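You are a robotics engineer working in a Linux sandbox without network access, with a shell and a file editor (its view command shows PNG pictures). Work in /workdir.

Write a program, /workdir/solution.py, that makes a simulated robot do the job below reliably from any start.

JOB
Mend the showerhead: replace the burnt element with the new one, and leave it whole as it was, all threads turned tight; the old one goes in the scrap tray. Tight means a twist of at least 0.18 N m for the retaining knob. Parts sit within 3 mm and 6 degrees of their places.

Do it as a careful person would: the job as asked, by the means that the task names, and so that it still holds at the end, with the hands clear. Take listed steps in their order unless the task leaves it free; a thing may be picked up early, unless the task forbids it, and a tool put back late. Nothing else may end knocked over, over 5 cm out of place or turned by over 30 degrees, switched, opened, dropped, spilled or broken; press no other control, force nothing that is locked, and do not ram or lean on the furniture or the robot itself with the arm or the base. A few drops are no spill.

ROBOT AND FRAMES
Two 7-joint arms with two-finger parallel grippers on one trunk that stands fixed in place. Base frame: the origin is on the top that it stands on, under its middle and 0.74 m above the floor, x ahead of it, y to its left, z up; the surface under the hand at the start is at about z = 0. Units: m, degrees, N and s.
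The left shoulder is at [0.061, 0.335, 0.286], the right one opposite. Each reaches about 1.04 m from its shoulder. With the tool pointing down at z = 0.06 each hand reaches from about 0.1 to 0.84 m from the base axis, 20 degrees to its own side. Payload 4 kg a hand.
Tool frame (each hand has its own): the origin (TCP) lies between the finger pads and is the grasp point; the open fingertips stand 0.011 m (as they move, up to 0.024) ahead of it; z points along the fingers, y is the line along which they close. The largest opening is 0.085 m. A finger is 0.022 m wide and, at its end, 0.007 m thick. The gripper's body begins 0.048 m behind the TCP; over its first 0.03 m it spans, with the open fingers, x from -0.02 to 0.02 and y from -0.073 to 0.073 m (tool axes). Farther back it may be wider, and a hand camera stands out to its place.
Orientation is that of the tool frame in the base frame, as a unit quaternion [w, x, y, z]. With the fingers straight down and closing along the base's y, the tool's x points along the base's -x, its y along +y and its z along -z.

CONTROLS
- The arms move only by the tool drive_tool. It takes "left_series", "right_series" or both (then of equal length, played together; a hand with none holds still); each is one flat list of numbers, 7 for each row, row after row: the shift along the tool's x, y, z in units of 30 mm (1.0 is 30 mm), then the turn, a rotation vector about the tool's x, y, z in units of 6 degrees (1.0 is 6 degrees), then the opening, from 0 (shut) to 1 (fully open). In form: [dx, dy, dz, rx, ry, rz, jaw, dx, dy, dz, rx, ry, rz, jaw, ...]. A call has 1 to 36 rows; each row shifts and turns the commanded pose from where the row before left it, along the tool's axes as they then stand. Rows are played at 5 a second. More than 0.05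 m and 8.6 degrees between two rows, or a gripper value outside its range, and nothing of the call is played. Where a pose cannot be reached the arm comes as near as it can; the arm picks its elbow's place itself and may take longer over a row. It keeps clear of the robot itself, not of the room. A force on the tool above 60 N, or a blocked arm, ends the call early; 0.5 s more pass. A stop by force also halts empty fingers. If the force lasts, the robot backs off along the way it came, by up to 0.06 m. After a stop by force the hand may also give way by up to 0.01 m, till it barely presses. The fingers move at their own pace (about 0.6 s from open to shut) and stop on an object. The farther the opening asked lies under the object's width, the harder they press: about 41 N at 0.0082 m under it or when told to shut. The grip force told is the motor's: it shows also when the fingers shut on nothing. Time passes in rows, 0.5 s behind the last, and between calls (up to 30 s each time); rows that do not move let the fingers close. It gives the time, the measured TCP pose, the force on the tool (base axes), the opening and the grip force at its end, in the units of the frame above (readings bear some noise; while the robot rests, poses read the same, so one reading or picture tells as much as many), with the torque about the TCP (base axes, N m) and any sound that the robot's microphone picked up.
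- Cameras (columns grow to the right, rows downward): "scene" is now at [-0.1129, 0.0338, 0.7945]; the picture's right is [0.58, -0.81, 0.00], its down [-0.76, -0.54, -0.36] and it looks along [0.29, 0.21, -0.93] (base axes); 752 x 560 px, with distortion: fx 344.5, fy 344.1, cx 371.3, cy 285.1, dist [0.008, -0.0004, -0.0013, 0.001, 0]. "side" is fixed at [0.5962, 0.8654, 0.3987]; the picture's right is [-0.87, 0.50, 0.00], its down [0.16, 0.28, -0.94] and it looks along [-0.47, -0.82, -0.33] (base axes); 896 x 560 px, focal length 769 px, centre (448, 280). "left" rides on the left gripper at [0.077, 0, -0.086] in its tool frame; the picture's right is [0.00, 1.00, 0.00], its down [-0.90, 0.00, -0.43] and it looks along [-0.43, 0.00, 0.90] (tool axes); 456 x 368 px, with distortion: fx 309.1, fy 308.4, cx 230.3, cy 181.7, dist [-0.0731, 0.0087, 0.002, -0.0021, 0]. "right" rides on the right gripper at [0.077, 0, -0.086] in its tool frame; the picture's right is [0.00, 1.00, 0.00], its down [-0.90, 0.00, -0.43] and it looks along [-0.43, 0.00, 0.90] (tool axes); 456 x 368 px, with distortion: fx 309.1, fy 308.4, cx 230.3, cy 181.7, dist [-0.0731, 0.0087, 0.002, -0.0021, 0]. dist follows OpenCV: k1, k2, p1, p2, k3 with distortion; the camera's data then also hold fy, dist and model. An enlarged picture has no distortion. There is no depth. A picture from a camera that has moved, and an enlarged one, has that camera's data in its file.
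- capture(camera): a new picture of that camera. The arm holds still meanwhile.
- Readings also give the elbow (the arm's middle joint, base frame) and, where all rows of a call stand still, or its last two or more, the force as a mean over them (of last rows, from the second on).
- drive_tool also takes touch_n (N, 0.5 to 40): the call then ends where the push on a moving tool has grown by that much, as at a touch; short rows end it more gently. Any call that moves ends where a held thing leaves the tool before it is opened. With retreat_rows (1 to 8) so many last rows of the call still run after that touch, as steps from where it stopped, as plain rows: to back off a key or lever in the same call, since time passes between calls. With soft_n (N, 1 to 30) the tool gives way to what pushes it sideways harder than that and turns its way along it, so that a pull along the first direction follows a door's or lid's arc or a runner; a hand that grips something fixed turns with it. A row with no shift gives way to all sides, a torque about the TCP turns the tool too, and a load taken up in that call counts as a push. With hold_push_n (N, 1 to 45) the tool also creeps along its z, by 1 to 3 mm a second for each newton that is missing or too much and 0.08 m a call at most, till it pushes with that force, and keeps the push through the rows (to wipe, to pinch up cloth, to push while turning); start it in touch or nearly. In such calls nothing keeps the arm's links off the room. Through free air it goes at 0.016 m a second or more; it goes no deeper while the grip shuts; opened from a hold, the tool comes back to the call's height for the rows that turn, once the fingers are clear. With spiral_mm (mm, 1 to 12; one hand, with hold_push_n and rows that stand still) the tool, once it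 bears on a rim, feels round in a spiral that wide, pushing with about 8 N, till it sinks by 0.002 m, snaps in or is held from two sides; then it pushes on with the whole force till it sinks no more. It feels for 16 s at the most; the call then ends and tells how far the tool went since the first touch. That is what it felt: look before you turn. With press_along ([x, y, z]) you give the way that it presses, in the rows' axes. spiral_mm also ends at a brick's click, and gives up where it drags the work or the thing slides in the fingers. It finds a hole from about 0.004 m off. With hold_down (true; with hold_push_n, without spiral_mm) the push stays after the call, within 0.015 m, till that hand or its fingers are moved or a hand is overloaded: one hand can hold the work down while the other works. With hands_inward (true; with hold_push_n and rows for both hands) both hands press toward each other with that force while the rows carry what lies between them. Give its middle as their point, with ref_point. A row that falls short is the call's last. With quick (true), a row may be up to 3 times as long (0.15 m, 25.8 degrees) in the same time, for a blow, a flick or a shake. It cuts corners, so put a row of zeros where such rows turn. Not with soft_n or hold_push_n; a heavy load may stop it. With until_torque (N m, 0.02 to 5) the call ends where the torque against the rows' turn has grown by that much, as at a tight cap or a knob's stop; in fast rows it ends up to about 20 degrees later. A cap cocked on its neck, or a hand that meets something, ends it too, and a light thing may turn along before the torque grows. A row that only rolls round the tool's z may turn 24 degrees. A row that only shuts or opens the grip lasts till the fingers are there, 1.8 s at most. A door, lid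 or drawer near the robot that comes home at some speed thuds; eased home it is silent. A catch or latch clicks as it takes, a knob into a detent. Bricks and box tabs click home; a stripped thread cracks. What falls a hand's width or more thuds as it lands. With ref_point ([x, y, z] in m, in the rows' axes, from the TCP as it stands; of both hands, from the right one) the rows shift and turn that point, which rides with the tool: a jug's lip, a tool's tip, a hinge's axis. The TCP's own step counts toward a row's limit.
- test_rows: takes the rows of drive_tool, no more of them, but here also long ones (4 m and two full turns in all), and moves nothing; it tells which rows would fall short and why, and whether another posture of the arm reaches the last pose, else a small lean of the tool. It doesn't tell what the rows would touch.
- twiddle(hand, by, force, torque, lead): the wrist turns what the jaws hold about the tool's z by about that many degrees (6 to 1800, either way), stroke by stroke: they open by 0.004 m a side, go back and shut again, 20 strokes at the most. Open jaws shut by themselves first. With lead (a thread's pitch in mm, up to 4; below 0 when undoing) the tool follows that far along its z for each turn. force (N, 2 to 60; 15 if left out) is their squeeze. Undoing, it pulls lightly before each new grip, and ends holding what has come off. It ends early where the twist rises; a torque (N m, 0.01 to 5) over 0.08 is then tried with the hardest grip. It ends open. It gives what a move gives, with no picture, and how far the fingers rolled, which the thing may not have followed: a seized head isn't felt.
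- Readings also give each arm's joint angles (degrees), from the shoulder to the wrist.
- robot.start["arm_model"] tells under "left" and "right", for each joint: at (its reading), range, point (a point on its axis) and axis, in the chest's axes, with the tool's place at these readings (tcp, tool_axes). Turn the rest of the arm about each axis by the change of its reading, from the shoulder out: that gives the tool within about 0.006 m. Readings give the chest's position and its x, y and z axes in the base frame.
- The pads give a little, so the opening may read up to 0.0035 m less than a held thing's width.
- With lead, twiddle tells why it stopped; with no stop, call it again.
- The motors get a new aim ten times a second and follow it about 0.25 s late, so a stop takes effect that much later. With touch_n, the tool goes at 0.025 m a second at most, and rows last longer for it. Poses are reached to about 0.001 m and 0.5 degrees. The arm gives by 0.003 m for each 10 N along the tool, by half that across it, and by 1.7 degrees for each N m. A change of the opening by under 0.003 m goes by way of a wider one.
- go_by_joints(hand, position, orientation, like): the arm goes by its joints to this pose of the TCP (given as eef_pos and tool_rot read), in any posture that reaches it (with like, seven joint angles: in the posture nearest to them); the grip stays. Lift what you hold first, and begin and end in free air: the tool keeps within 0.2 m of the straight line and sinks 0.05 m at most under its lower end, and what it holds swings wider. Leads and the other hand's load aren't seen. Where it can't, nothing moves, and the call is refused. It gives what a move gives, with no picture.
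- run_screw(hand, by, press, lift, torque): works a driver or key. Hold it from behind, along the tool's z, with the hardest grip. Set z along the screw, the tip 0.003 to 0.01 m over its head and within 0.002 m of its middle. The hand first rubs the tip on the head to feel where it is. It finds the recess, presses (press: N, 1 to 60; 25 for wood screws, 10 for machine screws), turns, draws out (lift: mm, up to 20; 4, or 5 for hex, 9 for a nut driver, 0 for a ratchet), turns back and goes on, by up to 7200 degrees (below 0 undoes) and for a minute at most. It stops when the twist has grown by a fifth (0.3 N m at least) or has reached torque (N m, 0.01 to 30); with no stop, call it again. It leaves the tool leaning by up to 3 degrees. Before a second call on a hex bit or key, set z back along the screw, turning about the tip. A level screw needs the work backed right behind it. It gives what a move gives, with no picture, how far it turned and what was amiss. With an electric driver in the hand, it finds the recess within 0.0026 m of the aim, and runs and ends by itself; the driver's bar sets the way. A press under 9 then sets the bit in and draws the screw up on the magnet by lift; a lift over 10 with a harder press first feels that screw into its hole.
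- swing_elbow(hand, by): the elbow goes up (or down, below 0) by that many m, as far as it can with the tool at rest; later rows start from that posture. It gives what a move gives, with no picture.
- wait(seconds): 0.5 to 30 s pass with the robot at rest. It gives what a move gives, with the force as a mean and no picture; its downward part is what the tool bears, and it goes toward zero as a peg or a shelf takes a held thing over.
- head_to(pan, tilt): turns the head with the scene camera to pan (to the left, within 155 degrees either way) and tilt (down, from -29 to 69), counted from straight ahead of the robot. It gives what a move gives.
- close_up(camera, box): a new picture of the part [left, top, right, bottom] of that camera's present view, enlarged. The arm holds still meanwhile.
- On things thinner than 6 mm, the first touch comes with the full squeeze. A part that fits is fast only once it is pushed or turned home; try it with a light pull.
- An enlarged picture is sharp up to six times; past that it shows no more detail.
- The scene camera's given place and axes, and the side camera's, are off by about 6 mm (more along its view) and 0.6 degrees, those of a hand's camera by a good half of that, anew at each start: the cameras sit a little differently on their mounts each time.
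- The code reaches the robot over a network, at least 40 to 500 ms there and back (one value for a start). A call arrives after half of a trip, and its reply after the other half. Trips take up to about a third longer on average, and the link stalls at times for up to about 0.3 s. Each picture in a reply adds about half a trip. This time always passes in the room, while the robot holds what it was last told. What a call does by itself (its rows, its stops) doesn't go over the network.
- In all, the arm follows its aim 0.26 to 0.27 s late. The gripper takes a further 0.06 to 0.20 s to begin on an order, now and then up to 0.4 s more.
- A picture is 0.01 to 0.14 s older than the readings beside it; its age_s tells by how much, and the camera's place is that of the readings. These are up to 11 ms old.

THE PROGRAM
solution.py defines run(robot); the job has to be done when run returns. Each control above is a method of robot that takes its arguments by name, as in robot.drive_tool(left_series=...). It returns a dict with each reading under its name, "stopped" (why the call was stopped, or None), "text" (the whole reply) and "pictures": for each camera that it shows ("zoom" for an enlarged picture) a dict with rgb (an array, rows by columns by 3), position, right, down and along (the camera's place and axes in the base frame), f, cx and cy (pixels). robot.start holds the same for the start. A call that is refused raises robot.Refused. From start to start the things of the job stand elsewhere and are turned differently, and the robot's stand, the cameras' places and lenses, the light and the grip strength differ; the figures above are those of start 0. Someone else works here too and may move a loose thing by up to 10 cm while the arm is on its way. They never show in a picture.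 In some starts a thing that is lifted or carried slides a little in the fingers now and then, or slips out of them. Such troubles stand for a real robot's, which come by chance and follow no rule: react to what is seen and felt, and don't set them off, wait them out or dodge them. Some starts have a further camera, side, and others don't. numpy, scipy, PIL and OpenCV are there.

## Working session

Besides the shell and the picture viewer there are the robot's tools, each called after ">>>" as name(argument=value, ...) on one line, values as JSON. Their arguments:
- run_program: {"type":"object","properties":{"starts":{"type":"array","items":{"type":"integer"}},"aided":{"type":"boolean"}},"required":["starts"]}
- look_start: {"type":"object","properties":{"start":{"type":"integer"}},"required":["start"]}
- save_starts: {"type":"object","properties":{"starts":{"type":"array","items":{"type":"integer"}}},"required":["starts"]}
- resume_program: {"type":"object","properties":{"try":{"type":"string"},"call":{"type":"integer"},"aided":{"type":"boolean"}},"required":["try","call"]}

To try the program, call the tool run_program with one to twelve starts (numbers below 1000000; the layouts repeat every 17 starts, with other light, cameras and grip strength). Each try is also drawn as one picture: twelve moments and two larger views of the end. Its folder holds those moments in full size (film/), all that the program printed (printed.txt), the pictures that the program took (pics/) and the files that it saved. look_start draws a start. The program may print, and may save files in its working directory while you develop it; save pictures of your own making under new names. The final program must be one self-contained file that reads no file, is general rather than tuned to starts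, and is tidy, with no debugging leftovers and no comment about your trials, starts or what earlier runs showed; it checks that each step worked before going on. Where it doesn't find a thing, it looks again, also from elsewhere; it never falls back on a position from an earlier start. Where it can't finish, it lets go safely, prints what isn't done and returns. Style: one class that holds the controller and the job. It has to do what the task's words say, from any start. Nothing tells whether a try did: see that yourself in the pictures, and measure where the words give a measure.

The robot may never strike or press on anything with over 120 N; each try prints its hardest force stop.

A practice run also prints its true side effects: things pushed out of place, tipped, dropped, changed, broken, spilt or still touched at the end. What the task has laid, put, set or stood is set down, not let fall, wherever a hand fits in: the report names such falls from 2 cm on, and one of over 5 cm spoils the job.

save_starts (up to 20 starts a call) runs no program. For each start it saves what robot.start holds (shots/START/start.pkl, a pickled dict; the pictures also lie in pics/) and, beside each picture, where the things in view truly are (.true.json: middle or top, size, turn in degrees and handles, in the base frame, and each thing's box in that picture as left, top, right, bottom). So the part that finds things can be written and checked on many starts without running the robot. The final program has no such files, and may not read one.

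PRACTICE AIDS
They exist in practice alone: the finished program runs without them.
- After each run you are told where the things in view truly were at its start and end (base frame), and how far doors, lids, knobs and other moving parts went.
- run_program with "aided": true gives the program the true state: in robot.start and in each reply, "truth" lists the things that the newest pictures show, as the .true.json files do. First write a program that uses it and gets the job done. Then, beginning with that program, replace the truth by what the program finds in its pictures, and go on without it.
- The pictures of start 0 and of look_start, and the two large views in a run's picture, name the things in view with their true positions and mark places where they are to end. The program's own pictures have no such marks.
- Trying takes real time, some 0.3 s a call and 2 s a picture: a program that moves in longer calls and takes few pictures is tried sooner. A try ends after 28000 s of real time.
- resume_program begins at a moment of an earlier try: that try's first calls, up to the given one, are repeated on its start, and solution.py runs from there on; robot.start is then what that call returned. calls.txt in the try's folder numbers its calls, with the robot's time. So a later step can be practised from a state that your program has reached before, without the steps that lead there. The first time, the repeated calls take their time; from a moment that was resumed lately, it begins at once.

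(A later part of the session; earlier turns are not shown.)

>>> run_program(starts=[224,225,226,227,228,229,230,231,232,233,234,235], aided=true)

```text
start 224: the program ran to its end; ended at 730 s after 423 calls; force stops 0; side effects: none; picture: runs/035_start224/film.png
truly, at the start (base frame, m): shower body middle [0.209, 0.107, 0.064], turned -164.0 degrees; spray rose middle [0.175, 0.098, 0.091], turned -164.0 degrees; new element middle [0.217, 0.225, 0.022], turned 133.0 degrees; retaining knob middle [0.175, 0.098, 0.125], turned -164.0 degrees; shower scrap top [0.257, -0.089, 0.004], turned -106.0 degrees; leaflet middle [0.592, 0.078, 0.133], turned -72.0 degrees; scrap tray middle [0.257, -0.089, 0.011], turned -106.0 degrees; small orange t-shirt middle [0.429, 0.43, 0.023]; red plug middle [0.348, 0.545, 0.006], turned 55.0 degrees; small yellow t-shirt middle [0.424, -0.253, 0.021]; red plug middle [0.348, 0.583, 0.006], turned -84.0 degrees; black plug middle [0.398, 0.603, 0.006], turned -75.0 degrees; red lead middle [0.463, 0.564, 0.002]; spares tray middle [0.249, 0.356, 0.011], turned -101.0 degrees; black plug middle [0.398, 0.641, 0.006], turned -70.0 degrees; yellow plug middle [0.348, 0.661, 0.006], turned 69.0 degrees
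truly, at the end (base frame, m): shower body middle [0.206, 0.11, 0.064], turned -163.0 degrees; heating chamber middle [0.172, 0.099, 0.056], turned -163.0 degrees; strainer disc middle [0.368, 0.279, 0.008], turned -169.0 degrees; spray rose middle [0.441, -0.054, 0.025], turned 156.0 degrees; new element middle [0.171, 0.099, 0.052], turned 133.0 degrees; retaining knob middle [0.36, 0.005, 0.009], turned 47.0 degrees; burnt element middle [0.26, -0.08, 0.026], turned 147.0 degrees; shower scrap top [0.257, -0.089, 0.004], turned -106.0 degrees; red plug middle [0.348, 0.545, 0.006], turned 55.0 degrees; red plug middle [0.348, 0.583, 0.006], turned -84.0 degrees; white plug middle [0.348, -0.5, 0.006], turned 89.0 degrees; black plug middle [0.398, 0.603, 0.006], turned -75.0 degrees; blue plug middle [0.398, -0.481, 0.006], turned 86.0 degrees; black plug middle [0.398, 0.641, 0.006], turned -70.0 degrees; yellow plug middle [0.348, 0.661, 0.006], turned 69.0 degrees; small orange t-shirt middle [0.429, 0.43, 0.023]
99 Trouble: dropped.
162 Trouble: dropped.
195 Trouble: dropped.
296 Trouble: dropped.
351 Trouble: dropped.
405 Trouble: dropped.
420 Trouble: neither hand can get at the strainer.
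420 Trouble: neither hand can get at the strainer.
END 8 of 11

start 225: the program ran to its end; ended at 787 s after 489 calls; force stops 0; side effects: none; picture: runs/035_start225/film.png
truly, at the start (base frame, m): shower body middle [0.313, -0.088, 0.064], turned -155.0 degrees; spray rose middle [0.28, -0.103, 0.091], turned -155.0 degrees; new element middle [0.237, 0.16, 0.026], turned -145.0 degrees; retaining knob middle [0.28, -0.103, 0.125], turned -155.0 degrees; shower scrap top [0.227, -0.286, 0.004], turned -96.0 degrees; leaflet middle [0.576, -0.139, 0.133], turned -93.0 degrees; small yellow t-shirt middle [0.374, -0.453, 0.021]; scrap tray middle [0.227, -0.286, 0.011], turned -96.0 degrees; small orange t-shirt middle [0.379, 0.23, 0.023]; spares tray middle [0.204, 0.119, 0.011], turned -87.0 degrees
truly, at the end (base frame, m): shower body middle [0.311, -0.093, 0.064], turned -158.0 degrees; spray rose middle [0.277, -0.107, 0.091], turned -157.0 degrees; new element middle [0.277, -0.106, 0.052], turned -126.0 degrees; retaining knob middle [0.315, 0.055, 0.009], turned 116.0 degrees; burnt element middle [0.23, -0.291, 0.026], turned -86.0 degrees; shower scrap top [0.227, -0.286, 0.004], turned -96.0 degrees; spares tray middle [0.205, 0.119, 0.011], turned -87.0 degrees; small orange t-shirt middle [0.379, 0.23, 0.023]; red plug middle [0.298, 0.345, 0.006], turned 55.0 degrees; green plug middle [0.298, -0.585, 0.006], turned -77.0 degrees; small yellow t-shirt middle [0.374, -0.453, 0.021]; green plug middle [0.298, -0.623, 0.006], turned -79.0 degrees; blue plug middle [0.348, -0.643, 0.006], turned -75.0 degrees; green lead middle [0.412, -0.604, 0.002]; blue plug middle [0.348, -0.681, 0.006], turned 86.0 degrees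; leaflet middle [0.576, -0.139, 0.133], turned -93.0 degrees
99 Trouble: dropped.
162 Trouble: dropped.
195 Trouble: dropped.
272 Trouble: dropped.
327 Trouble: dropped.
381 Trouble: dropped.
452 Trouble: dropped.
END 11 of 11

start 226: the program ran to its end; ended at 843 s after 549 calls; force stops 0; side effects: none; picture: runs/035_start226/film.png
truly, at the start (base frame, m): shower body middle [0.15, 0.158, 0.064], turned 157.0 degrees; spray rose middle [0.117, 0.172, 0.091], turned 157.0 degrees; new element middle [0.266, 0.512, 0.022], turned -116.0 degrees; retaining knob middle [0.117, 0.172, 0.125], turned 157.0 degrees; shower scrap top [0.245, -0.078, 0.004], turned -91.0 degrees; small orange t-shirt middle [0.429, 0.48, 0.023]; red plug middle [0.348, 0.595, 0.006], turned 55.0 degrees; red plug middle [0.348, 0.633, 0.006], turned -84.0 degrees; black plug middle [0.398, 0.653, 0.006], turned -75.0 degrees; red lead middle [0.463, 0.614, 0.002]; leaflet middle [0.655, 0.089, 0.133], turned -90.0 degrees; spares tray middle [0.25, 0.37, 0.011], turned -90.0 degrees; black plug middle [0.398, 0.691, 0.006], turned -70.0 degrees; scrap tray middle [0.245, -0.078, 0.011], turned -91.0 degrees; yellow plug middle [0.348, 0.711, 0.006], turned 69.0 degrees; black lead middle [0.512, 0.672, 0.002]
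truly, at the end (base frame, m): shower body middle [0.15, 0.159, 0.064], turned 159.0 degrees; heating chamber middle [0.117, 0.172, 0.056], turned 161.0 degrees; strainer disc middle [0.116, 0.172, 0.09], turned 157.0 degrees; spray rose middle [0.116, 0.172, 0.091], turned 112.0 degrees; new element middle [0.116, 0.172, 0.052], turned 153.0 degrees; retaining knob middle [0.255, 0.215, 0.009], turned 116.0 degrees; burnt element middle [0.24, -0.07, 0.026], turned 155.0 degrees; shower scrap top [0.245, -0.078, 0.004], turned -91.0 degrees; spares tray middle [0.25, 0.37, 0.011], turned -90.0 degrees; scrap tray middle [0.245, -0.078, 0.011], turned -91.0 degrees; red plug middle [0.348, 0.595, 0.006], turned 55.0 degrees; small orange t-shirt middle [0.429, 0.48, 0.023]; red plug middle [0.348, 0.633, 0.006], turned -84.0 degrees; black plug middle [0.398, 0.653, 0.006], turned -75.0 degrees; black plug middle [0.398, 0.691, 0.006], turned -70.0 degrees; red lead middle [0.463, 0.614, 0.002]
105 Trouble: dropped.
168 Trouble: dropped.
201 Trouble: dropped.
306 Trouble: dropped.
385 Trouble: dropped.
439 Trouble: dropped.
512 Trouble: dropped.
END 11 of 11

start 227: the program ran to its end; ended at 844 s after 532 calls; force stops 0; side effects: none; picture: runs/035_start227/film.png
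truly, at the start (base frame, m): shower body middle [0.182, 0.018, 0.064], turned -161.0 degrees; spray rose middle [0.148, 0.007, 0.091], turned -161.0 degrees; new element middle [0.056, 0.24, 0.022], turned 126.0 degrees; retaining knob middle [0.148, 0.007, 0.125], turned -161.0 degrees; shower scrap top [0.211, -0.191, 0.004], turned -94.0 degrees; leaflet middle [0.538, -0.034, 0.133], turned -89.0 degrees; small orange t-shirt middle [0.379, 0.33, 0.023]; small yellow t-shirt middle [0.374, -0.353, 0.021]; scrap tray middle [0.211, -0.191, 0.011], turned -94.0 degrees; spares tray middle [0.219, 0.229, 0.011], turned -84.0 degrees; red lead middle [0.413, 0.464, 0.002]; red plug middle [0.298, 0.445, 0.006], turned 55.0 degrees
truly, at the end (base frame, m): shower body middle [0.179, 0.016, 0.064], turned -162.0 degrees; spray rose middle [0.144, 0.004, 0.091], turned -158.0 degrees; new element middle [0.145, 0.004, 0.052], turned -21.0 degrees; retaining knob middle [0.274, -0.051, 0.009], turned 84.0 degrees; burnt element middle [0.21, -0.201, 0.026], turned 175.0 degrees; shower scrap top [0.211, -0.191, 0.004], turned -94.0 degrees; scrap tray middle [0.211, -0.191, 0.011], turned -94.0 degrees; leaflet middle [0.538, -0.034, 0.133], turned -89.0 degrees; spares tray middle [0.219, 0.229, 0.011], turned -84.0 degrees; blue plug middle [0.348, -0.543, 0.006], turned -75.0 degrees; blue plug middle [0.348, -0.581, 0.006], turned 86.0 degrees; green plug middle [0.298, -0.523, 0.006], turned -79.0 degrees; white plug middle [0.298, -0.6, 0.006], turned 89.0 degrees; green plug middle [0.298, -0.485, 0.006], turned -77.0 degrees; green lead middle [0.412, -0.504, 0.002]; small yellow t-shirt middle [0.374, -0.353, 0.021]
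101 Trouble: dropped.
164 Trouble: dropped.
197 Trouble: dropped.
277 Trouble: dropped.
367 Trouble: dropped.
428 Trouble: dropped.
495 Trouble: dropped.
END 11 of 11

start 228: the program ran to its end; ended at 725 s after 506 calls; force stops 0; side effects: none; picture: runs/035_start228/film.png
truly, at the start (base frame, m): shower body middle [0.232, -0.089, 0.064], turned -133.0 degrees; spray rose middle [0.208, -0.115, 0.091], turned -133.0 degrees; new element middle [0.203, 0.141, 0.026], turned 161.0 degrees; retaining knob middle [0.208, -0.115, 0.125], turned -133.0 degrees; shower scrap top [0.226, -0.293, 0.004], turned -84.0 degrees; leaflet middle [0.603, -0.088, 0.133], turned -88.0 degrees; small yellow t-shirt middle [0.374, -0.453, 0.021]; bean cup middle [0.88, -0.07, 0.168], turned 0.0 degrees; green plug middle [0.298, -0.585, 0.006], turned -77.0 degrees; green lead middle [0.412, -0.604, 0.002]; green plug middle [0.298, -0.623, 0.006], turned -79.0 degrees; blue plug middle [0.348, -0.643, 0.006], turned -75.0 degrees; small orange t-shirt middle [0.379, 0.23, 0.023]; scrap tray middle [0.226, -0.293, 0.011], turned -84.0 degrees; blue plug middle [0.348, -0.681, 0.006], turned 86.0 degrees; blue lead middle [0.462, -0.662, 0.002]
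truly, at the end (base frame, m): shower body middle [0.233, -0.09, 0.064], turned -134.0 degrees; spray rose middle [0.209, -0.116, 0.091], turned -134.0 degrees; new element middle [0.208, -0.116, 0.052], turned 139.0 degrees; retaining knob middle [0.326, -0.195, 0.009], turned 108.0 degrees; burnt element middle [0.247, -0.293, 0.026], turned -126.0 degrees; shower scrap top [0.226, -0.293, 0.004], turned -84.0 degrees; scrap tray middle [0.226, -0.293, 0.011], turned -84.0 degrees; small yellow t-shirt middle [0.374, -0.453, 0.021]; leaflet middle [0.603, -0.088, 0.133], turned -88.0 degrees; yellow plug middle [0.298, 0.461, 0.006], turned 69.0 degrees; black plug middle [0.348, 0.441, 0.006], turned -70.0 degrees; yellow lead middle [0.412, 0.48, 0.002]; black plug middle [0.348, 0.403, 0.006], turned -75.0 degrees; red plug middle [0.298, 0.383, 0.006], turned -84.0 degrees; spares tray middle [0.191, 0.122, 0.011], turned -66.0 degrees; black lead middle [0.462, 0.422, 0.002]
99 Trouble: dropped.
162 Trouble: dropped.
195 Trouble: dropped.
284 Trouble: dropped.
339 Trouble: dropped.
393 Trouble: dropped.
469 Trouble: dropped.
END 11 of 11

start 229: the program ran to its end; ended at 1112 s after 600 calls; force stops 0; side effects: none; picture: runs/035_start229/film.png
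truly, at the start (base frame, m): shower body middle [0.226, 0.009, 0.064], turned 147.0 degrees; spray rose middle [0.196, 0.029, 0.091], turned 147.0 degrees; new element middle [0.158, 0.154, 0.022], turned 157.0 degrees; retaining knob middle [0.196, 0.029, 0.125], turned 147.0 degrees; shower scrap top [0.255, -0.2, 0.004], turned -97.0 degrees; small orange t-shirt middle [0.429, 0.33, 0.023]; spares tray middle [0.267, 0.231, 0.011], turned -88.0 degrees; scrap tray middle [0.255, -0.2, 0.011], turned -97.0 degrees; leaflet middle [0.643, -0.044, 0.133], turned -95.0 degrees; red plug middle [0.348, 0.445, 0.006], turned 55.0 degrees; red lead middle [0.463, 0.464, 0.002]; red plug middle [0.348, 0.483, 0.006], turned -84.0 degrees; small yellow t-shirt middle [0.424, -0.353, 0.021]; black plug middle [0.398, 0.503, 0.006], turned -75.0 degrees
truly, at the end (base frame, m): shower body middle [0.225, 0.009, 0.064], turned 149.0 degrees; spray rose middle [0.194, 0.028, 0.091], turned 149.0 degrees; new element middle [0.329, 0.055, 0.022], turned 55.0 degrees; retaining knob middle [0.205, -0.003, 0.113], turned 154.0 degrees; shower scrap top [0.255, -0.2, 0.004], turned -97.0 degrees; yellow plug middle [0.348, 0.561, 0.006], turned 69.0 degrees; green plug middle [0.348, -0.523, 0.006], turned -79.0 degrees; yellow plug middle [0.348, 0.599, 0.006], turned -80.0 degrees; white plug middle [0.348, -0.6, 0.006], turned 89.0 degrees; blue plug middle [0.398, -0.543, 0.006], turned -75.0 degrees; black plug middle [0.398, 0.541, 0.006], turned -70.0 degrees; blue plug middle [0.398, -0.581, 0.006], turned 86.0 degrees; green plug middle [0.348, -0.485, 0.006], turned -77.0 degrees; red plug middle [0.348, 0.483, 0.006], turned -84.0 degrees; black plug middle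 [0.398, 0.503, 0.006], turned -75.0 degrees; red plug middle [0.348, 0.445, 0.006], turned 55.0 degrees
99 Trouble: dropped.
201 Trouble: the knob could not be found.
285 Trouble: the knob could not be found.
292 Trouble: the fingers met something on the way down to the rose.
297 Trouble: the fingers met something on the way down to the rose.
302 Trouble: the fingers met something on the way down to the rose.
311 Trouble: the fingers met something on the way down to the strainer.
316 Trouble: the fingers met something on the way down to the strainer.
321 Trouble: the fingers met something on the way down to the strainer.
330 Trouble: the fingers met something on the way down to the chamber.
335 Trouble: the fingers met something on the way down to the chamber.
340 Trouble: the fingers met something on the way down to the chamber.
360 Trouble: the fingers met something on the way down to the burnt element.
385 Trouble: the fingers met something on the way down to the burnt element.
410 Trouble: the fingers met something on the way down to the burnt element.
435 Trouble: dropped.
546 Trouble: the new element did not go onto the rod.
589 Trouble: the new element did not go onto the rod.
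END 6 of 11

start 230: the program ran to its end; ended at 602 s after 418 calls; force stops 0; side effects: none; picture: runs/035_start230/film.png
truly, at the start (base frame, m): shower body middle [0.098, 0.127, 0.064], turned 179.0 degrees; spray rose middle [0.062, 0.128, 0.091], turned 179.0 degrees; new element middle [0.26, 0.016, 0.022], turned -167.0 degrees; retaining knob middle [0.062, 0.128, 0.125], turned 179.0 degrees; shower scrap top [0.177, -0.184, 0.004], turned -77.0 degrees; leaflet middle [0.593, -0.008, 0.133], turned -91.0 degrees; red lead middle [0.413, 0.514, 0.002]; black lead middle [0.462, 0.572, 0.002]; black plug middle [0.348, 0.553, 0.006], turned -75.0 degrees; black plug middle [0.348, 0.591, 0.006], turned -70.0 degrees; yellow lead middle [0.412, 0.63, 0.002]; small orange t-shirt middle [0.379, 0.38, 0.023]; red plug middle [0.298, 0.533, 0.006], turned -84.0 degrees; red plug middle [0.298, 0.495, 0.006], turned 55.0 degrees; yellow plug middle [0.298, 0.611, 0.006], turned 69.0 degrees; yellow plug middle [0.298, 0.649, 0.006], turned -80.0 degrees
truly, at the end (base frame, m): shower body middle [0.099, 0.127, 0.064], turned -178.0 degrees; heating chamber middle [0.064, 0.126, 0.056], turned -179.0 degrees; strainer disc middle [0.334, 0.027, 0.008], turned 153.0 degrees; spray rose middle [0.305, -0.096, 0.025], turned 150.0 degrees; new element middle [0.063, 0.126, 0.052], turned -159.0 degrees; retaining knob middle [0.186, -0.015, 0.009], turned 61.0 degrees; burnt element middle [0.175, -0.161, 0.026], turned 147.0 degrees; shower scrap top [0.177, -0.184, 0.004], turned -77.0 degrees; black plug middle [0.348, 0.553, 0.006], turned -75.0 degrees; blue plug middle [0.348, -0.531, 0.006], turned 86.0 degrees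; black plug middle [0.348, 0.591, 0.006], turned -70.0 degrees; white plug middle [0.298, -0.55, 0.006], turned 89.0 degrees; red plug middle [0.298, 0.533, 0.006], turned -84.0 degrees; blue plug middle [0.348, -0.493, 0.006], turned -75.0 degrees; yellow plug middle [0.298, 0.611, 0.006], turned 69.0 degrees; red plug middle [0.298, 0.495, 0.006], turned 55.0 degrees
100 Trouble: dropped.
163 Trouble: dropped.
196 Trouble: dropped.
291 Trouble: dropped.
346 Trouble: dropped.
400 Trouble: dropped.
415 Trouble: neither hand can get at the strainer.
415 Trouble: neither hand can get at the strainer.
END 8 of 11

start 231: the program ran to its end; ended at 814 s after 516 calls; force stops 0; side effects: none; picture: runs/035_start231/film.png
truly, at the start (base frame, m): shower body middle [0.22, -0.053, 0.064], turned -158.0 degrees; spray rose middle [0.187, -0.067, 0.091], turned -158.0 degrees; new element middle [0.208, 0.161, 0.026], turned -27.0 degrees; retaining knob middle [0.187, -0.067, 0.125], turned -158.0 degrees; shower scrap top [0.25, -0.256, 0.004], turned -89.0 degrees; leaflet middle [0.596, -0.058, 0.133], turned -92.0 degrees; small orange t-shirt middle [0.429, 0.28, 0.023]; small yellow t-shirt middle [0.424, -0.403, 0.021]; scrap tray middle [0.25, -0.256, 0.011], turned -89.0 degrees; spares tray middle [0.244, 0.182, 0.011], turned -72.0 degrees; green plug middle [0.348, -0.535, 0.006], turned -77.0 degrees
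truly, at the end (base frame, m): shower body middle [0.22, -0.053, 0.064], turned -156.0 degrees; spray rose middle [0.187, -0.068, 0.091], turned -156.0 degrees; new element middle [0.187, -0.068, 0.052], turned 15.0 degrees; retaining knob middle [0.356, -0.18, 0.009], turned 36.0 degrees; burnt element middle [0.245, -0.248, 0.026], turned 124.0 degrees; shower scrap top [0.25, -0.256, 0.004], turned -89.0 degrees; scrap tray middle [0.25, -0.256, 0.011], turned -89.0 degrees; small yellow t-shirt middle [0.424, -0.403, 0.021]; leaflet middle [0.596, -0.058, 0.133], turned -92.0 degrees; black plug middle [0.398, 0.453, 0.006], turned -75.0 degrees; red plug middle [0.348, 0.433, 0.006], turned -84.0 degrees; red plug middle [0.348, 0.395, 0.006], turned 55.0 degrees; red lead middle [0.463, 0.414, 0.002]; black lead middle [0.512, 0.472, 0.002]; green plug middle [0.348, -0.535, 0.006], turned -77.0 degrees; spares tray middle [0.243, 0.182, 0.011], turned -72.0 degrees
99 Trouble: dropped.
162 Trouble: dropped.
195 Trouble: dropped.
272 Trouble: dropped.
361 Trouble: dropped.
415 Trouble: dropped.
479 Trouble: dropped.
END 11 of 11

start 232: the program ran to its end; ended at 850 s after 517 calls; force stops 0; side effects: none; picture: runs/035_start232/film.png
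truly, at the start (base frame, m): shower body middle [0.226, -0.109, 0.064], turned -162.0 degrees; spray rose middle [0.192, -0.121, 0.091], turned -162.0 degrees; new element middle [0.159, 0.086, 0.026], turned -135.0 degrees; retaining knob middle [0.192, -0.121, 0.125], turned -162.0 degrees; shower scrap top [0.207, -0.305, 0.004], turned -97.0 degrees; leaflet middle [0.539, -0.156, 0.133], turned -87.0 degrees; small yellow t-shirt middle [0.374, -0.453, 0.021]; green plug middle [0.298, -0.585, 0.006], turned -77.0 degrees; green lead middle [0.412, -0.604, 0.002]; blue plug middle [0.348, -0.643, 0.006], turned -75.0 degrees; green plug middle [0.298, -0.623, 0.006], turned -79.0 degrees; blue plug middle [0.348, -0.681, 0.006], turned 86.0 degrees; blue lead middle [0.462, -0.662, 0.002]; white plug middle [0.298, -0.7, 0.006], turned 89.0 degrees; scrap tray middle [0.207, -0.305, 0.011], turned -97.0 degrees; small orange t-shirt middle [0.379, 0.23, 0.023]
truly, at the end (base frame, m): shower body middle [0.221, -0.107, 0.064], turned -160.0 degrees; spray rose middle [0.188, -0.118, 0.091], turned -157.0 degrees; new element middle [0.187, -0.119, 0.052], turned -152.0 degrees; retaining knob middle [0.32, -0.22, 0.009], turned -3.0 degrees; burnt element middle [0.2, -0.301, 0.026], turned -138.0 degrees; shower scrap top [0.207, -0.305, 0.004], turned -97.0 degrees; scrap tray middle [0.207, -0.305, 0.011], turned -97.0 degrees; leaflet middle [0.539, -0.156, 0.133], turned -87.0 degrees; small yellow t-shirt middle [0.374, -0.453, 0.021]; yellow plug middle [0.298, 0.461, 0.006], turned 69.0 degrees; black plug middle [0.348, 0.441, 0.006], turned -70.0 degrees; yellow lead middle [0.412, 0.48, 0.002]; black plug middle [0.348, 0.403, 0.006], turned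 -75.0 degrees; red plug middle [0.298, 0.383, 0.006], turned -84.0 degrees; black lead middle [0.462, 0.422, 0.002]; spares tray middle [0.186, 0.116, 0.011], turned -83.0 degrees
97 Trouble: dropped.
160 Trouble: dropped.
193 Trouble: dropped.
288 Trouble: dropped.
343 Trouble: dropped.
397 Trouble: dropped.
480 Trouble: dropped.
END 11 of 11

start 233: the program ran to its end; ended at 750 s after 489 calls; force stops 0; side effects: none; picture: runs/035_start233/film.png
truly, at the start (base frame, m): shower body middle [0.212, -0.084, 0.064], turned -176.0 degrees; spray rose middle [0.176, -0.087, 0.091], turned -176.0 degrees; new element middle [0.222, 0.055, 0.022], turned 6.0 degrees; retaining knob middle [0.176, -0.087, 0.125], turned -176.0 degrees; shower scrap top [0.249, -0.264, 0.004], turned -93.0 degrees; small yellow t-shirt middle [0.424, -0.403, 0.021]; green plug middle [0.348, -0.535, 0.006], turned -77.0 degrees; leaflet middle [0.649, -0.048, 0.133], turned -94.0 degrees; green plug middle [0.348, -0.573, 0.006], turned -79.0 degrees; green lead middle [0.462, -0.554, 0.002]; blue plug middle [0.398, -0.593, 0.006], turned -75.0 degrees; blue plug middle [0.398, -0.631, 0.006], turned 86.0 degrees; white plug middle [0.348, -0.65, 0.006], turned 89.0 degrees; blue lead middle [0.512, -0.612, 0.002]; scrap tray middle [0.249, -0.264, 0.011], turned -93.0 degrees; small orange t-shirt middle [0.429, 0.28, 0.023]
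truly, at the end (base frame, m): shower body middle [0.211, -0.086, 0.064], turned -178.0 degrees; spray rose middle [0.175, -0.087, 0.091], turned -177.0 degrees; new element middle [0.175, -0.087, 0.052], turned -2.0 degrees; retaining knob middle [0.289, 0.03, 0.009], turned 100.0 degrees; burnt element middle [0.249, -0.261, 0.026], turned -176.0 degrees; shower scrap top [0.249, -0.264, 0.004], turned -93.0 degrees; spares tray middle [0.226, 0.183, 0.011], turned -87.0 degrees; small orange t-shirt middle [0.429, 0.28, 0.023]; green plug middle [0.348, -0.573, 0.006], turned -79.0 degrees; green plug middle [0.348, -0.535, 0.006], turned -77.0 degrees; scrap tray middle [0.249, -0.264, 0.011], turned -93.0 degrees; blue plug middle [0.398, -0.593, 0.006], turned -75.0 degrees; white plug middle [0.348, -0.65, 0.006], turned 89.0 degrees; blue plug middle [0.398, -0.631, 0.006], turned 86.0 degrees; green lead middle [0.462, -0.554, 0.002]; small yellow t-shirt middle [0.424, -0.403, 0.021]
100 Trouble: dropped.
163 Trouble: dropped.
196 Trouble: dropped.
276 Trouble: dropped.
331 Trouble: dropped.
385 Trouble: dropped.
452 Trouble: dropped.
END 11 of 11

start 234: the program ran to its end; ended at 1261 s after 664 calls; force stops 0; side effects: none; picture: runs/035_start234/film.png
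truly, at the start (base frame, m): shower body middle [0.219, 0.152, 0.064], turned 168.0 degrees; spray rose middle [0.183, 0.16, 0.091], turned 168.0 degrees; new element middle [0.171, 0.287, 0.026], turned -170.0 degrees; retaining knob middle [0.183, 0.16, 0.125], turned 168.0 degrees; shower scrap top [0.204, -0.115, 0.004], turned -86.0 degrees; black lead middle [0.462, 0.622, 0.002]; red lead middle [0.413, 0.564, 0.002]; yellow lead middle [0.412, 0.68, 0.002]; black plug middle [0.348, 0.603, 0.006], turned -75.0 degrees; black plug middle [0.348, 0.641, 0.006], turned -70.0 degrees; leaflet middle [0.603, 0.036, 0.133], turned -88.0 degrees; red plug middle [0.298, 0.583, 0.006], turned -84.0 degrees; yellow plug middle [0.298, 0.661, 0.006], turned 69.0 degrees; red plug middle [0.298, 0.545, 0.006], turned 55.0 degrees; small orange t-shirt middle [0.379, 0.43, 0.023]; yellow plug middle [0.298, 0.699, 0.006], turned -80.0 degrees
truly, at the end (base frame, m): shower body middle [0.218, 0.151, 0.064], turned 167.0 degrees; heating chamber middle [0.205, 0.023, 0.026], turned 175.0 degrees; strainer disc middle [0.38, -0.01, 0.008], turned 131.0 degrees; spray rose middle [0.404, 0.245, 0.025], turned 152.0 degrees; new element middle [0.159, 0.277, 0.03], turned 139.0 degrees; retaining knob middle [0.296, -0.01, 0.009], turned -80.0 degrees; burnt element middle [0.21, -0.12, 0.026], turned 146.0 degrees; shower scrap top [0.204, -0.115, 0.004], turned -86.0 degrees; black plug middle [0.348, 0.603, 0.006], turned -75.0 degrees; red plug middle [0.298, 0.545, 0.006], turned 55.0 degrees; red plug middle [0.298, 0.583, 0.006], turned -84.0 degrees; white plug middle [0.298, -0.5, 0.006], turned 89.0 degrees; blue plug middle [0.348, -0.481, 0.006], turned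 86.0 degrees; black plug middle [0.348, 0.641, 0.006], turned -70.0 degrees; red lead middle [0.413, 0.564, 0.002]; small orange t-shirt middle [0.379, 0.43, 0.023]
100 Trouble: dropped.
167 Trouble: dropped.
200 Trouble: dropped.
295 Trouble: dropped.
482 Trouble: the new element is not where it was.
662 Trouble: the new element could not be found.
END 6 of 11

start 235: the program ran to its end; ended at 894 s after 490 calls; force stops 0; side effects: none; picture: runs/035_start235/film.png
truly, at the start (base frame, m): shower body middle [0.219, 0.027, 0.064], turned 145.0 degrees; spray rose middle [0.19, 0.048, 0.091], turned 145.0 degrees; new element middle [0.036, 0.171, 0.022], turned -125.0 degrees; retaining knob middle [0.19, 0.048, 0.125], turned 145.0 degrees; shower scrap top [0.192, -0.237, 0.004], turned -92.0 degrees; small orange t-shirt middle [0.379, 0.33, 0.023]; leaflet middle [0.585, 0.012, 0.133], turned -95.0 degrees; spares tray middle [0.215, 0.217, 0.011], turned -89.0 degrees; red lead middle [0.413, 0.464, 0.002]; red plug middle [0.298, 0.445, 0.006], turned 55.0 degrees; red plug middle [0.298, 0.483, 0.006], turned -84.0 degrees; black plug middle [0.348, 0.503, 0.006], turned -75.0 degrees; scrap tray middle [0.192, -0.237, 0.011], turned -92.0 degrees; black lead middle [0.462, 0.522, 0.002]; small yellow t-shirt middle [0.374, -0.353, 0.021]; black plug middle [0.348, 0.541, 0.006], turned -70.0 degrees
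truly, at the end (base frame, m): shower body middle [0.219, 0.03, 0.064], turned 147.0 degrees; spray rose middle [0.188, 0.051, 0.091], turned 151.0 degrees; new element middle [0.189, 0.05, 0.052], turned -91.0 degrees; retaining knob middle [0.275, -0.128, 0.009], turned -78.0 degrees; burnt element middle [0.179, -0.231, 0.026], turned 136.0 degrees; shower scrap top [0.192, -0.237, 0.004], turned -92.0 degrees; scrap tray middle [0.192, -0.237, 0.011], turned -92.0 degrees; small yellow t-shirt middle [0.374, -0.353, 0.021]; black plug middle [0.348, 0.541, 0.006], turned -70.0 degrees; yellow plug middle [0.298, 0.561, 0.006], turned 69.0 degrees; black plug middle [0.348, 0.503, 0.006], turned -75.0 degrees; yellow plug middle [0.298, 0.599, 0.006], turned -80.0 degrees; red plug middle [0.298, 0.483, 0.006], turned -84.0 degrees; yellow lead middle [0.412, 0.58, 0.002]; red plug middle [0.298, 0.445, 0.006], turned 55.0 degrees; red lead middle [0.413, 0.464, 0.002]
107 Trouble: dropped.
170 Trouble: dropped.
203 Trouble: dropped.
280 Trouble: dropped.
335 Trouble: dropped.
389 Trouble: dropped.
453 Trouble: dropped.
END 11 of 11
```

```bash
cd /workdir; for s in 224 229 230 234; do echo == $s; grep -E "DROP|TROUBLE|GAVEUP|CRASH" runs/035_start$s/log.txt | cut -c1-220; done; echo; cat runs/035_*/log.txt | grep DROP | cut -c1-200 | awk '{$1="";$2="";print}' | sed 's/from.*rod \[[^]]*\]//' | sort | head -90
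```

```text
== 224
 99  237.6 DROP knob step 1 from [175.1  98.4 149.3] rod [174.6  97.8] ([0.174, 0.098, 0.133], 0)
 99  237.6 TROUBLE dropped
162  337.6 DROP rose step 2 from [174.7  98.1 148.6] rod [174.6  98.4] ([0.174, 0.098, 0.091], 0)
162  337.6 TROUBLE dropped
195  390.5 DROP strainer step 3 from [365.  281.  168.2] rod [173.   98.2] ([0.367, 0.279, 0.008], 0)
195  390.5 TROUBLE dropped
296  546.1 DROP new element step 6 from [217.7 226.6  94.7] rod [171.1  98.7] ([0.217, 0.226, 0.022], 0)
296  546.1 TROUBLE dropped
351  624.0 DROP chamber step 7 from [300.8  36.6  77.9] rod [171.2  99.2] ([0.3, 0.036, 0.026], 0)
351  624.0 TROUBLE dropped
405  701.9 DROP strainer step 8 from [367.9 278.6  94.6] rod [171.4  99.3] ([0.368, 0.279, 0.008], 0)
405  701.9 TROUBLE dropped
420  719.4 TROUBLE neither hand can get at the strainer
420  719.4 TROUBLE neither hand can get at the strainer
420  719.4 GAVEUP None {}
== 229
 99  244.9 DROP knob step 1 from [196.7  27.5 148.8] rod [195.8  28.7] ([0.207, 0.0, 0.119], 25)
 99  244.9 TROUBLE dropped
201  395.3 TROUBLE the knob could not be found
285  524.3 TROUBLE the knob could not be found
285  524.3 GAVEUP ('right', 'knob') {}
292  540.8 TROUBLE the fingers met something on the way down to the rose
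297  548.2 TROUBLE the fingers met something on the way down to the rose
302  555.5 TROUBLE the fingers met something on the way down to the rose
303  557.4 GAVEUP None {}
311  573.2 TROUBLE the fingers met something on the way down to the strainer
316  580.1 TROUBLE the fingers met something on the way down to the strainer
321  587.2 TROUBLE the fingers met something on the way down to the strainer
322  589.3 GAVEUP None {}
330  605.8 TROUBLE the fingers met something on the way down to the chamber
335  613.6 TROUBLE the fingers met something on the way down to the chamber
340  621.3 TROUBLE the fingers met something on the way down to the chamber
341  623.4 GAVEUP None {}
360  661.9 TROUBLE the fingers met something on the way down to the burnt element
385  708.2 TROUBLE the fingers met something on the way down to the burnt element
410  753.4 TROUBLE the fingers met something on the way down to the burnt element
418  768.9 GAVEUP None {}
435  799.4 DROP new element step 6 from [155.8 154.1  81.5] rod [194.2  28.5] ([0.13, 0.171, 0.016], 90)
435  799.4 TROUBLE dropped
546 1029.4 TROUBLE the new element did not go onto the rod
589 1091.8 TROUBLE the new element did not go onto the rod
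590 1092.9 GAVEUP None {}
== 230
100  208.0 DROP knob step 1 from [ 62.1 128.3 149.2] rod [ 62.2 127.9] ([0.063, 0.128, 0.132], 0)
100  208.0 TROUBLE dropped
163  289.2 DROP rose step 2 from [ 63.3 127.7 148.1] rod [ 62.3 127.7] ([0.062, 0.128, 0.091], 0)
163  289.2 TROUBLE dropped
196  332.0 DROP strainer step 3 from [334.   27.3 166.6] rod [ 62.8 127.6] ([0.333, 0.027, 0.008], 0)
196  332.0 TROUBLE dropped
291  455.7 DROP new element step 6 from [260.7  15.7  95.1] rod [ 63.1 126.3] ([0.261, 0.015, 0.022], 0)
291  455.7 TROUBLE dropped
346  517.6 DROP chamber step 7 from [305.  233.8  79. ] rod [ 63.5 126. ] ([0.305, 0.234, 0.026], 0)
346  517.6 TROUBLE dropped
400  579.6 DROP strainer step 8 from [334.8  27.2  93.4] rod [ 63.5 125.9] ([0.334, 0.027, 0.008], 0)
400  579.6 TROUBLE dropped
415  593.0 TROUBLE neither hand can get at the strainer
415  593.0 TROUBLE neither hand can get at the strainer
415  593.0 GAVEUP None {}
== 234
100  235.7 DROP knob step 1 from [183.9 158.7 147.7] rod [183.4 159.8] ([0.183, 0.16, 0.132], 0)
100  235.7 TROUBLE dropped
167  348.7 DROP rose step 2 from [183.2 159.3 148.6] rod [183.2 159.7] ([0.183, 0.16, 0.091], 0)
167  348.7 TROUBLE dropped
200  399.8 DROP strainer step 3 from [379.8 -10.5 168.7] rod [182.9 159. ] ([0.38, -0.01, 0.008], 0)
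200  399.8 TROUBLE dropped
295  546.5 DROP new element step 6 from [170.  285.6  99.2] rod [183.1 158.9] ([0.159, 0.277, 0.03], 53)
295  546.5 TROUBLE dropped
482  899.3 TROUBLE the new element is not where it was
662 1253.9 TROUBLE the new element could not be found
662 1253.9 GAVEUP ('right', 'new element') {}

  DROP chamber step 7  ([0.154, 0.044, 0.026], 0)
  DROP chamber step 7  ([0.3, 0.036, 0.026], 0)
  DROP chamber step 7  ([0.305, 0.234, 0.026], 0)
  DROP chamber step 7  ([0.329, -0.175, 0.026], 0)
  DROP chamber step 7  ([0.356, 0.15, 0.026], 0)
  DROP chamber step 7  ([0.365, -0.166, 0.026], 0)
  DROP chamber step 7  ([0.369, 0.12, 0.026], 0)
  DROP chamber step 7  ([0.372, -0.037, 0.026], 0)
  DROP chamber step 7  ([0.385, 0.051, 0.026], 0)
  DROP chamber step 7  ([0.461, -0.231, 0.026], 0)
  DROP knob step 1  ([0.063, 0.128, 0.132], 0)
  DROP knob step 1  ([0.117, 0.172, 0.132], 0)
  DROP knob step 1  ([0.148, 0.007, 0.133], 0)
  DROP knob step 1  ([0.174, 0.098, 0.133], 0)
  DROP knob step 1  ([0.176, -0.087, 0.133], 0)
  DROP knob step 1  ([0.183, 0.16, 0.132], 0)
  DROP knob step 1  ([0.187, -0.067, 0.132], 0)
  DROP knob step 1  ([0.19, 0.048, 0.133], 0)
  DROP knob step 1  ([0.192, -0.121, 0.132], 0)
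  DROP knob step 1  ([0.207, 0.0, 0.119], 25)
  DROP knob step 1  ([0.208, -0.115, 0.133], 0)
  DROP knob step 1  ([0.28, -0.104, 0.133], 0)
  DROP knob step 10  ([0.165, 0.088, 0.009], 0)
  DROP knob step 10  ([0.227, 0.239, 0.009], 0)
  DROP knob step 10  ([0.272, -0.126, 0.009], 0)
  DROP knob step 10  ([0.296, -0.063, 0.009], 0)
  DROP knob step 10  ([0.308, 0.055, 0.009], 0)
  DROP knob step 10  ([0.313, 0.056, 0.009], 0)
  DROP knob step 10  ([0.318, -0.195, 0.009], 0)
  DROP knob step 10  ([0.32, -0.235, 0.009], 0)
  DROP new element step 6  ([0.039, 0.173, 0.022], 0)
  DROP new element step 6  ([0.101, 0.234, 0.016], 90)
  DROP new element step 6  ([0.13, 0.171, 0.016], 90)
  DROP new element step 6  ([0.152, 0.144, 0.025], 168)
  DROP new element step 6  ([0.159, 0.086, 0.026], 0)
  DROP new element step 6  ([0.159, 0.277, 0.03], 53)
  DROP new element step 6  ([0.202, 0.141, 0.026], 0)
  DROP new element step 6  ([0.217, 0.226, 0.022], 0)
  DROP new element step 6  ([0.222, 0.054, 0.022], 0)
  DROP new element step 6  ([0.237, 0.159, 0.026], 0)
  DROP new element step 6  ([0.261, 0.015, 0.022], 0)
  DROP new element step 6  ([0.266, 0.512, 0.022], 0)
  DROP rose step 2  ([0.062, 0.128, 0.091], 0)
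  DROP rose step 2  ([0.117, 0.171, 0.091], 0)
  DROP rose step 2  ([0.149, 0.006, 0.091], 0)
  DROP rose step 2  ([0.174, 0.098, 0.091], 0)
  DROP rose step 2  ([0.175, -0.087, 0.091], 0)
  DROP rose step 2  ([0.183, 0.16, 0.091], 0)
  DROP rose step 2  ([0.187, -0.068, 0.091], 0)
  DROP rose step 2  ([0.19, 0.046, 0.091], 0)
  DROP rose step 2  ([0.191, -0.12, 0.091], 0)
  DROP rose step 2  ([0.208, -0.115, 0.091], 0)
  DROP rose step 2  ([0.279, -0.105, 0.091], 0)
  DROP strainer step 3  ([0.106, 0.124, 0.008], 0)
  DROP strainer step 3  ([0.13, -0.12, 0.008], 0)
  DROP strainer step 3  ([0.2, -0.09, 0.008], 0)
  DROP strainer step 3  ([0.333, 0.027, 0.008], 0)
  DROP strainer step 3  ([0.356, -0.124, 0.008], 0)
  DROP strainer step 3  ([0.367, 0.279, 0.008], 0)
  DROP strainer step 3  ([0.37, -0.27, 0.008], 0)
  DROP strainer step 3  ([0.38, -0.01, 0.008], 0)
  DROP strainer step 3  ([0.385, 0.055, 0.008], 0)
  DROP strainer step 3  ([0.44, 0.203, 0.008], 0)
  DROP strainer step 3  ([0.505, 0.126, 0.008], 0)
  DROP strainer step 8  ([0.106, 0.121, 0.008], 0)
  DROP strainer step 8  ([0.13, -0.121, 0.008], 0)
  DROP strainer step 8  ([0.197, -0.089, 0.008], 0)
  DROP strainer step 8  ([0.334, 0.027, 0.008], 0)
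  DROP strainer step 8  ([0.354, -0.124, 0.008], 0)
  DROP strainer step 8  ([0.368, 0.279, 0.008], 0)
  DROP strainer step 8  ([0.371, -0.271, 0.008], 0)
  DROP strainer step 8  ([0.384, 0.057, 0.008], 0)
  DROP strainer step 8  ([0.44, 0.201, 0.008], 0)
  DROP strainer step 8  ([0.503, 0.126, 0.008], 0)
```

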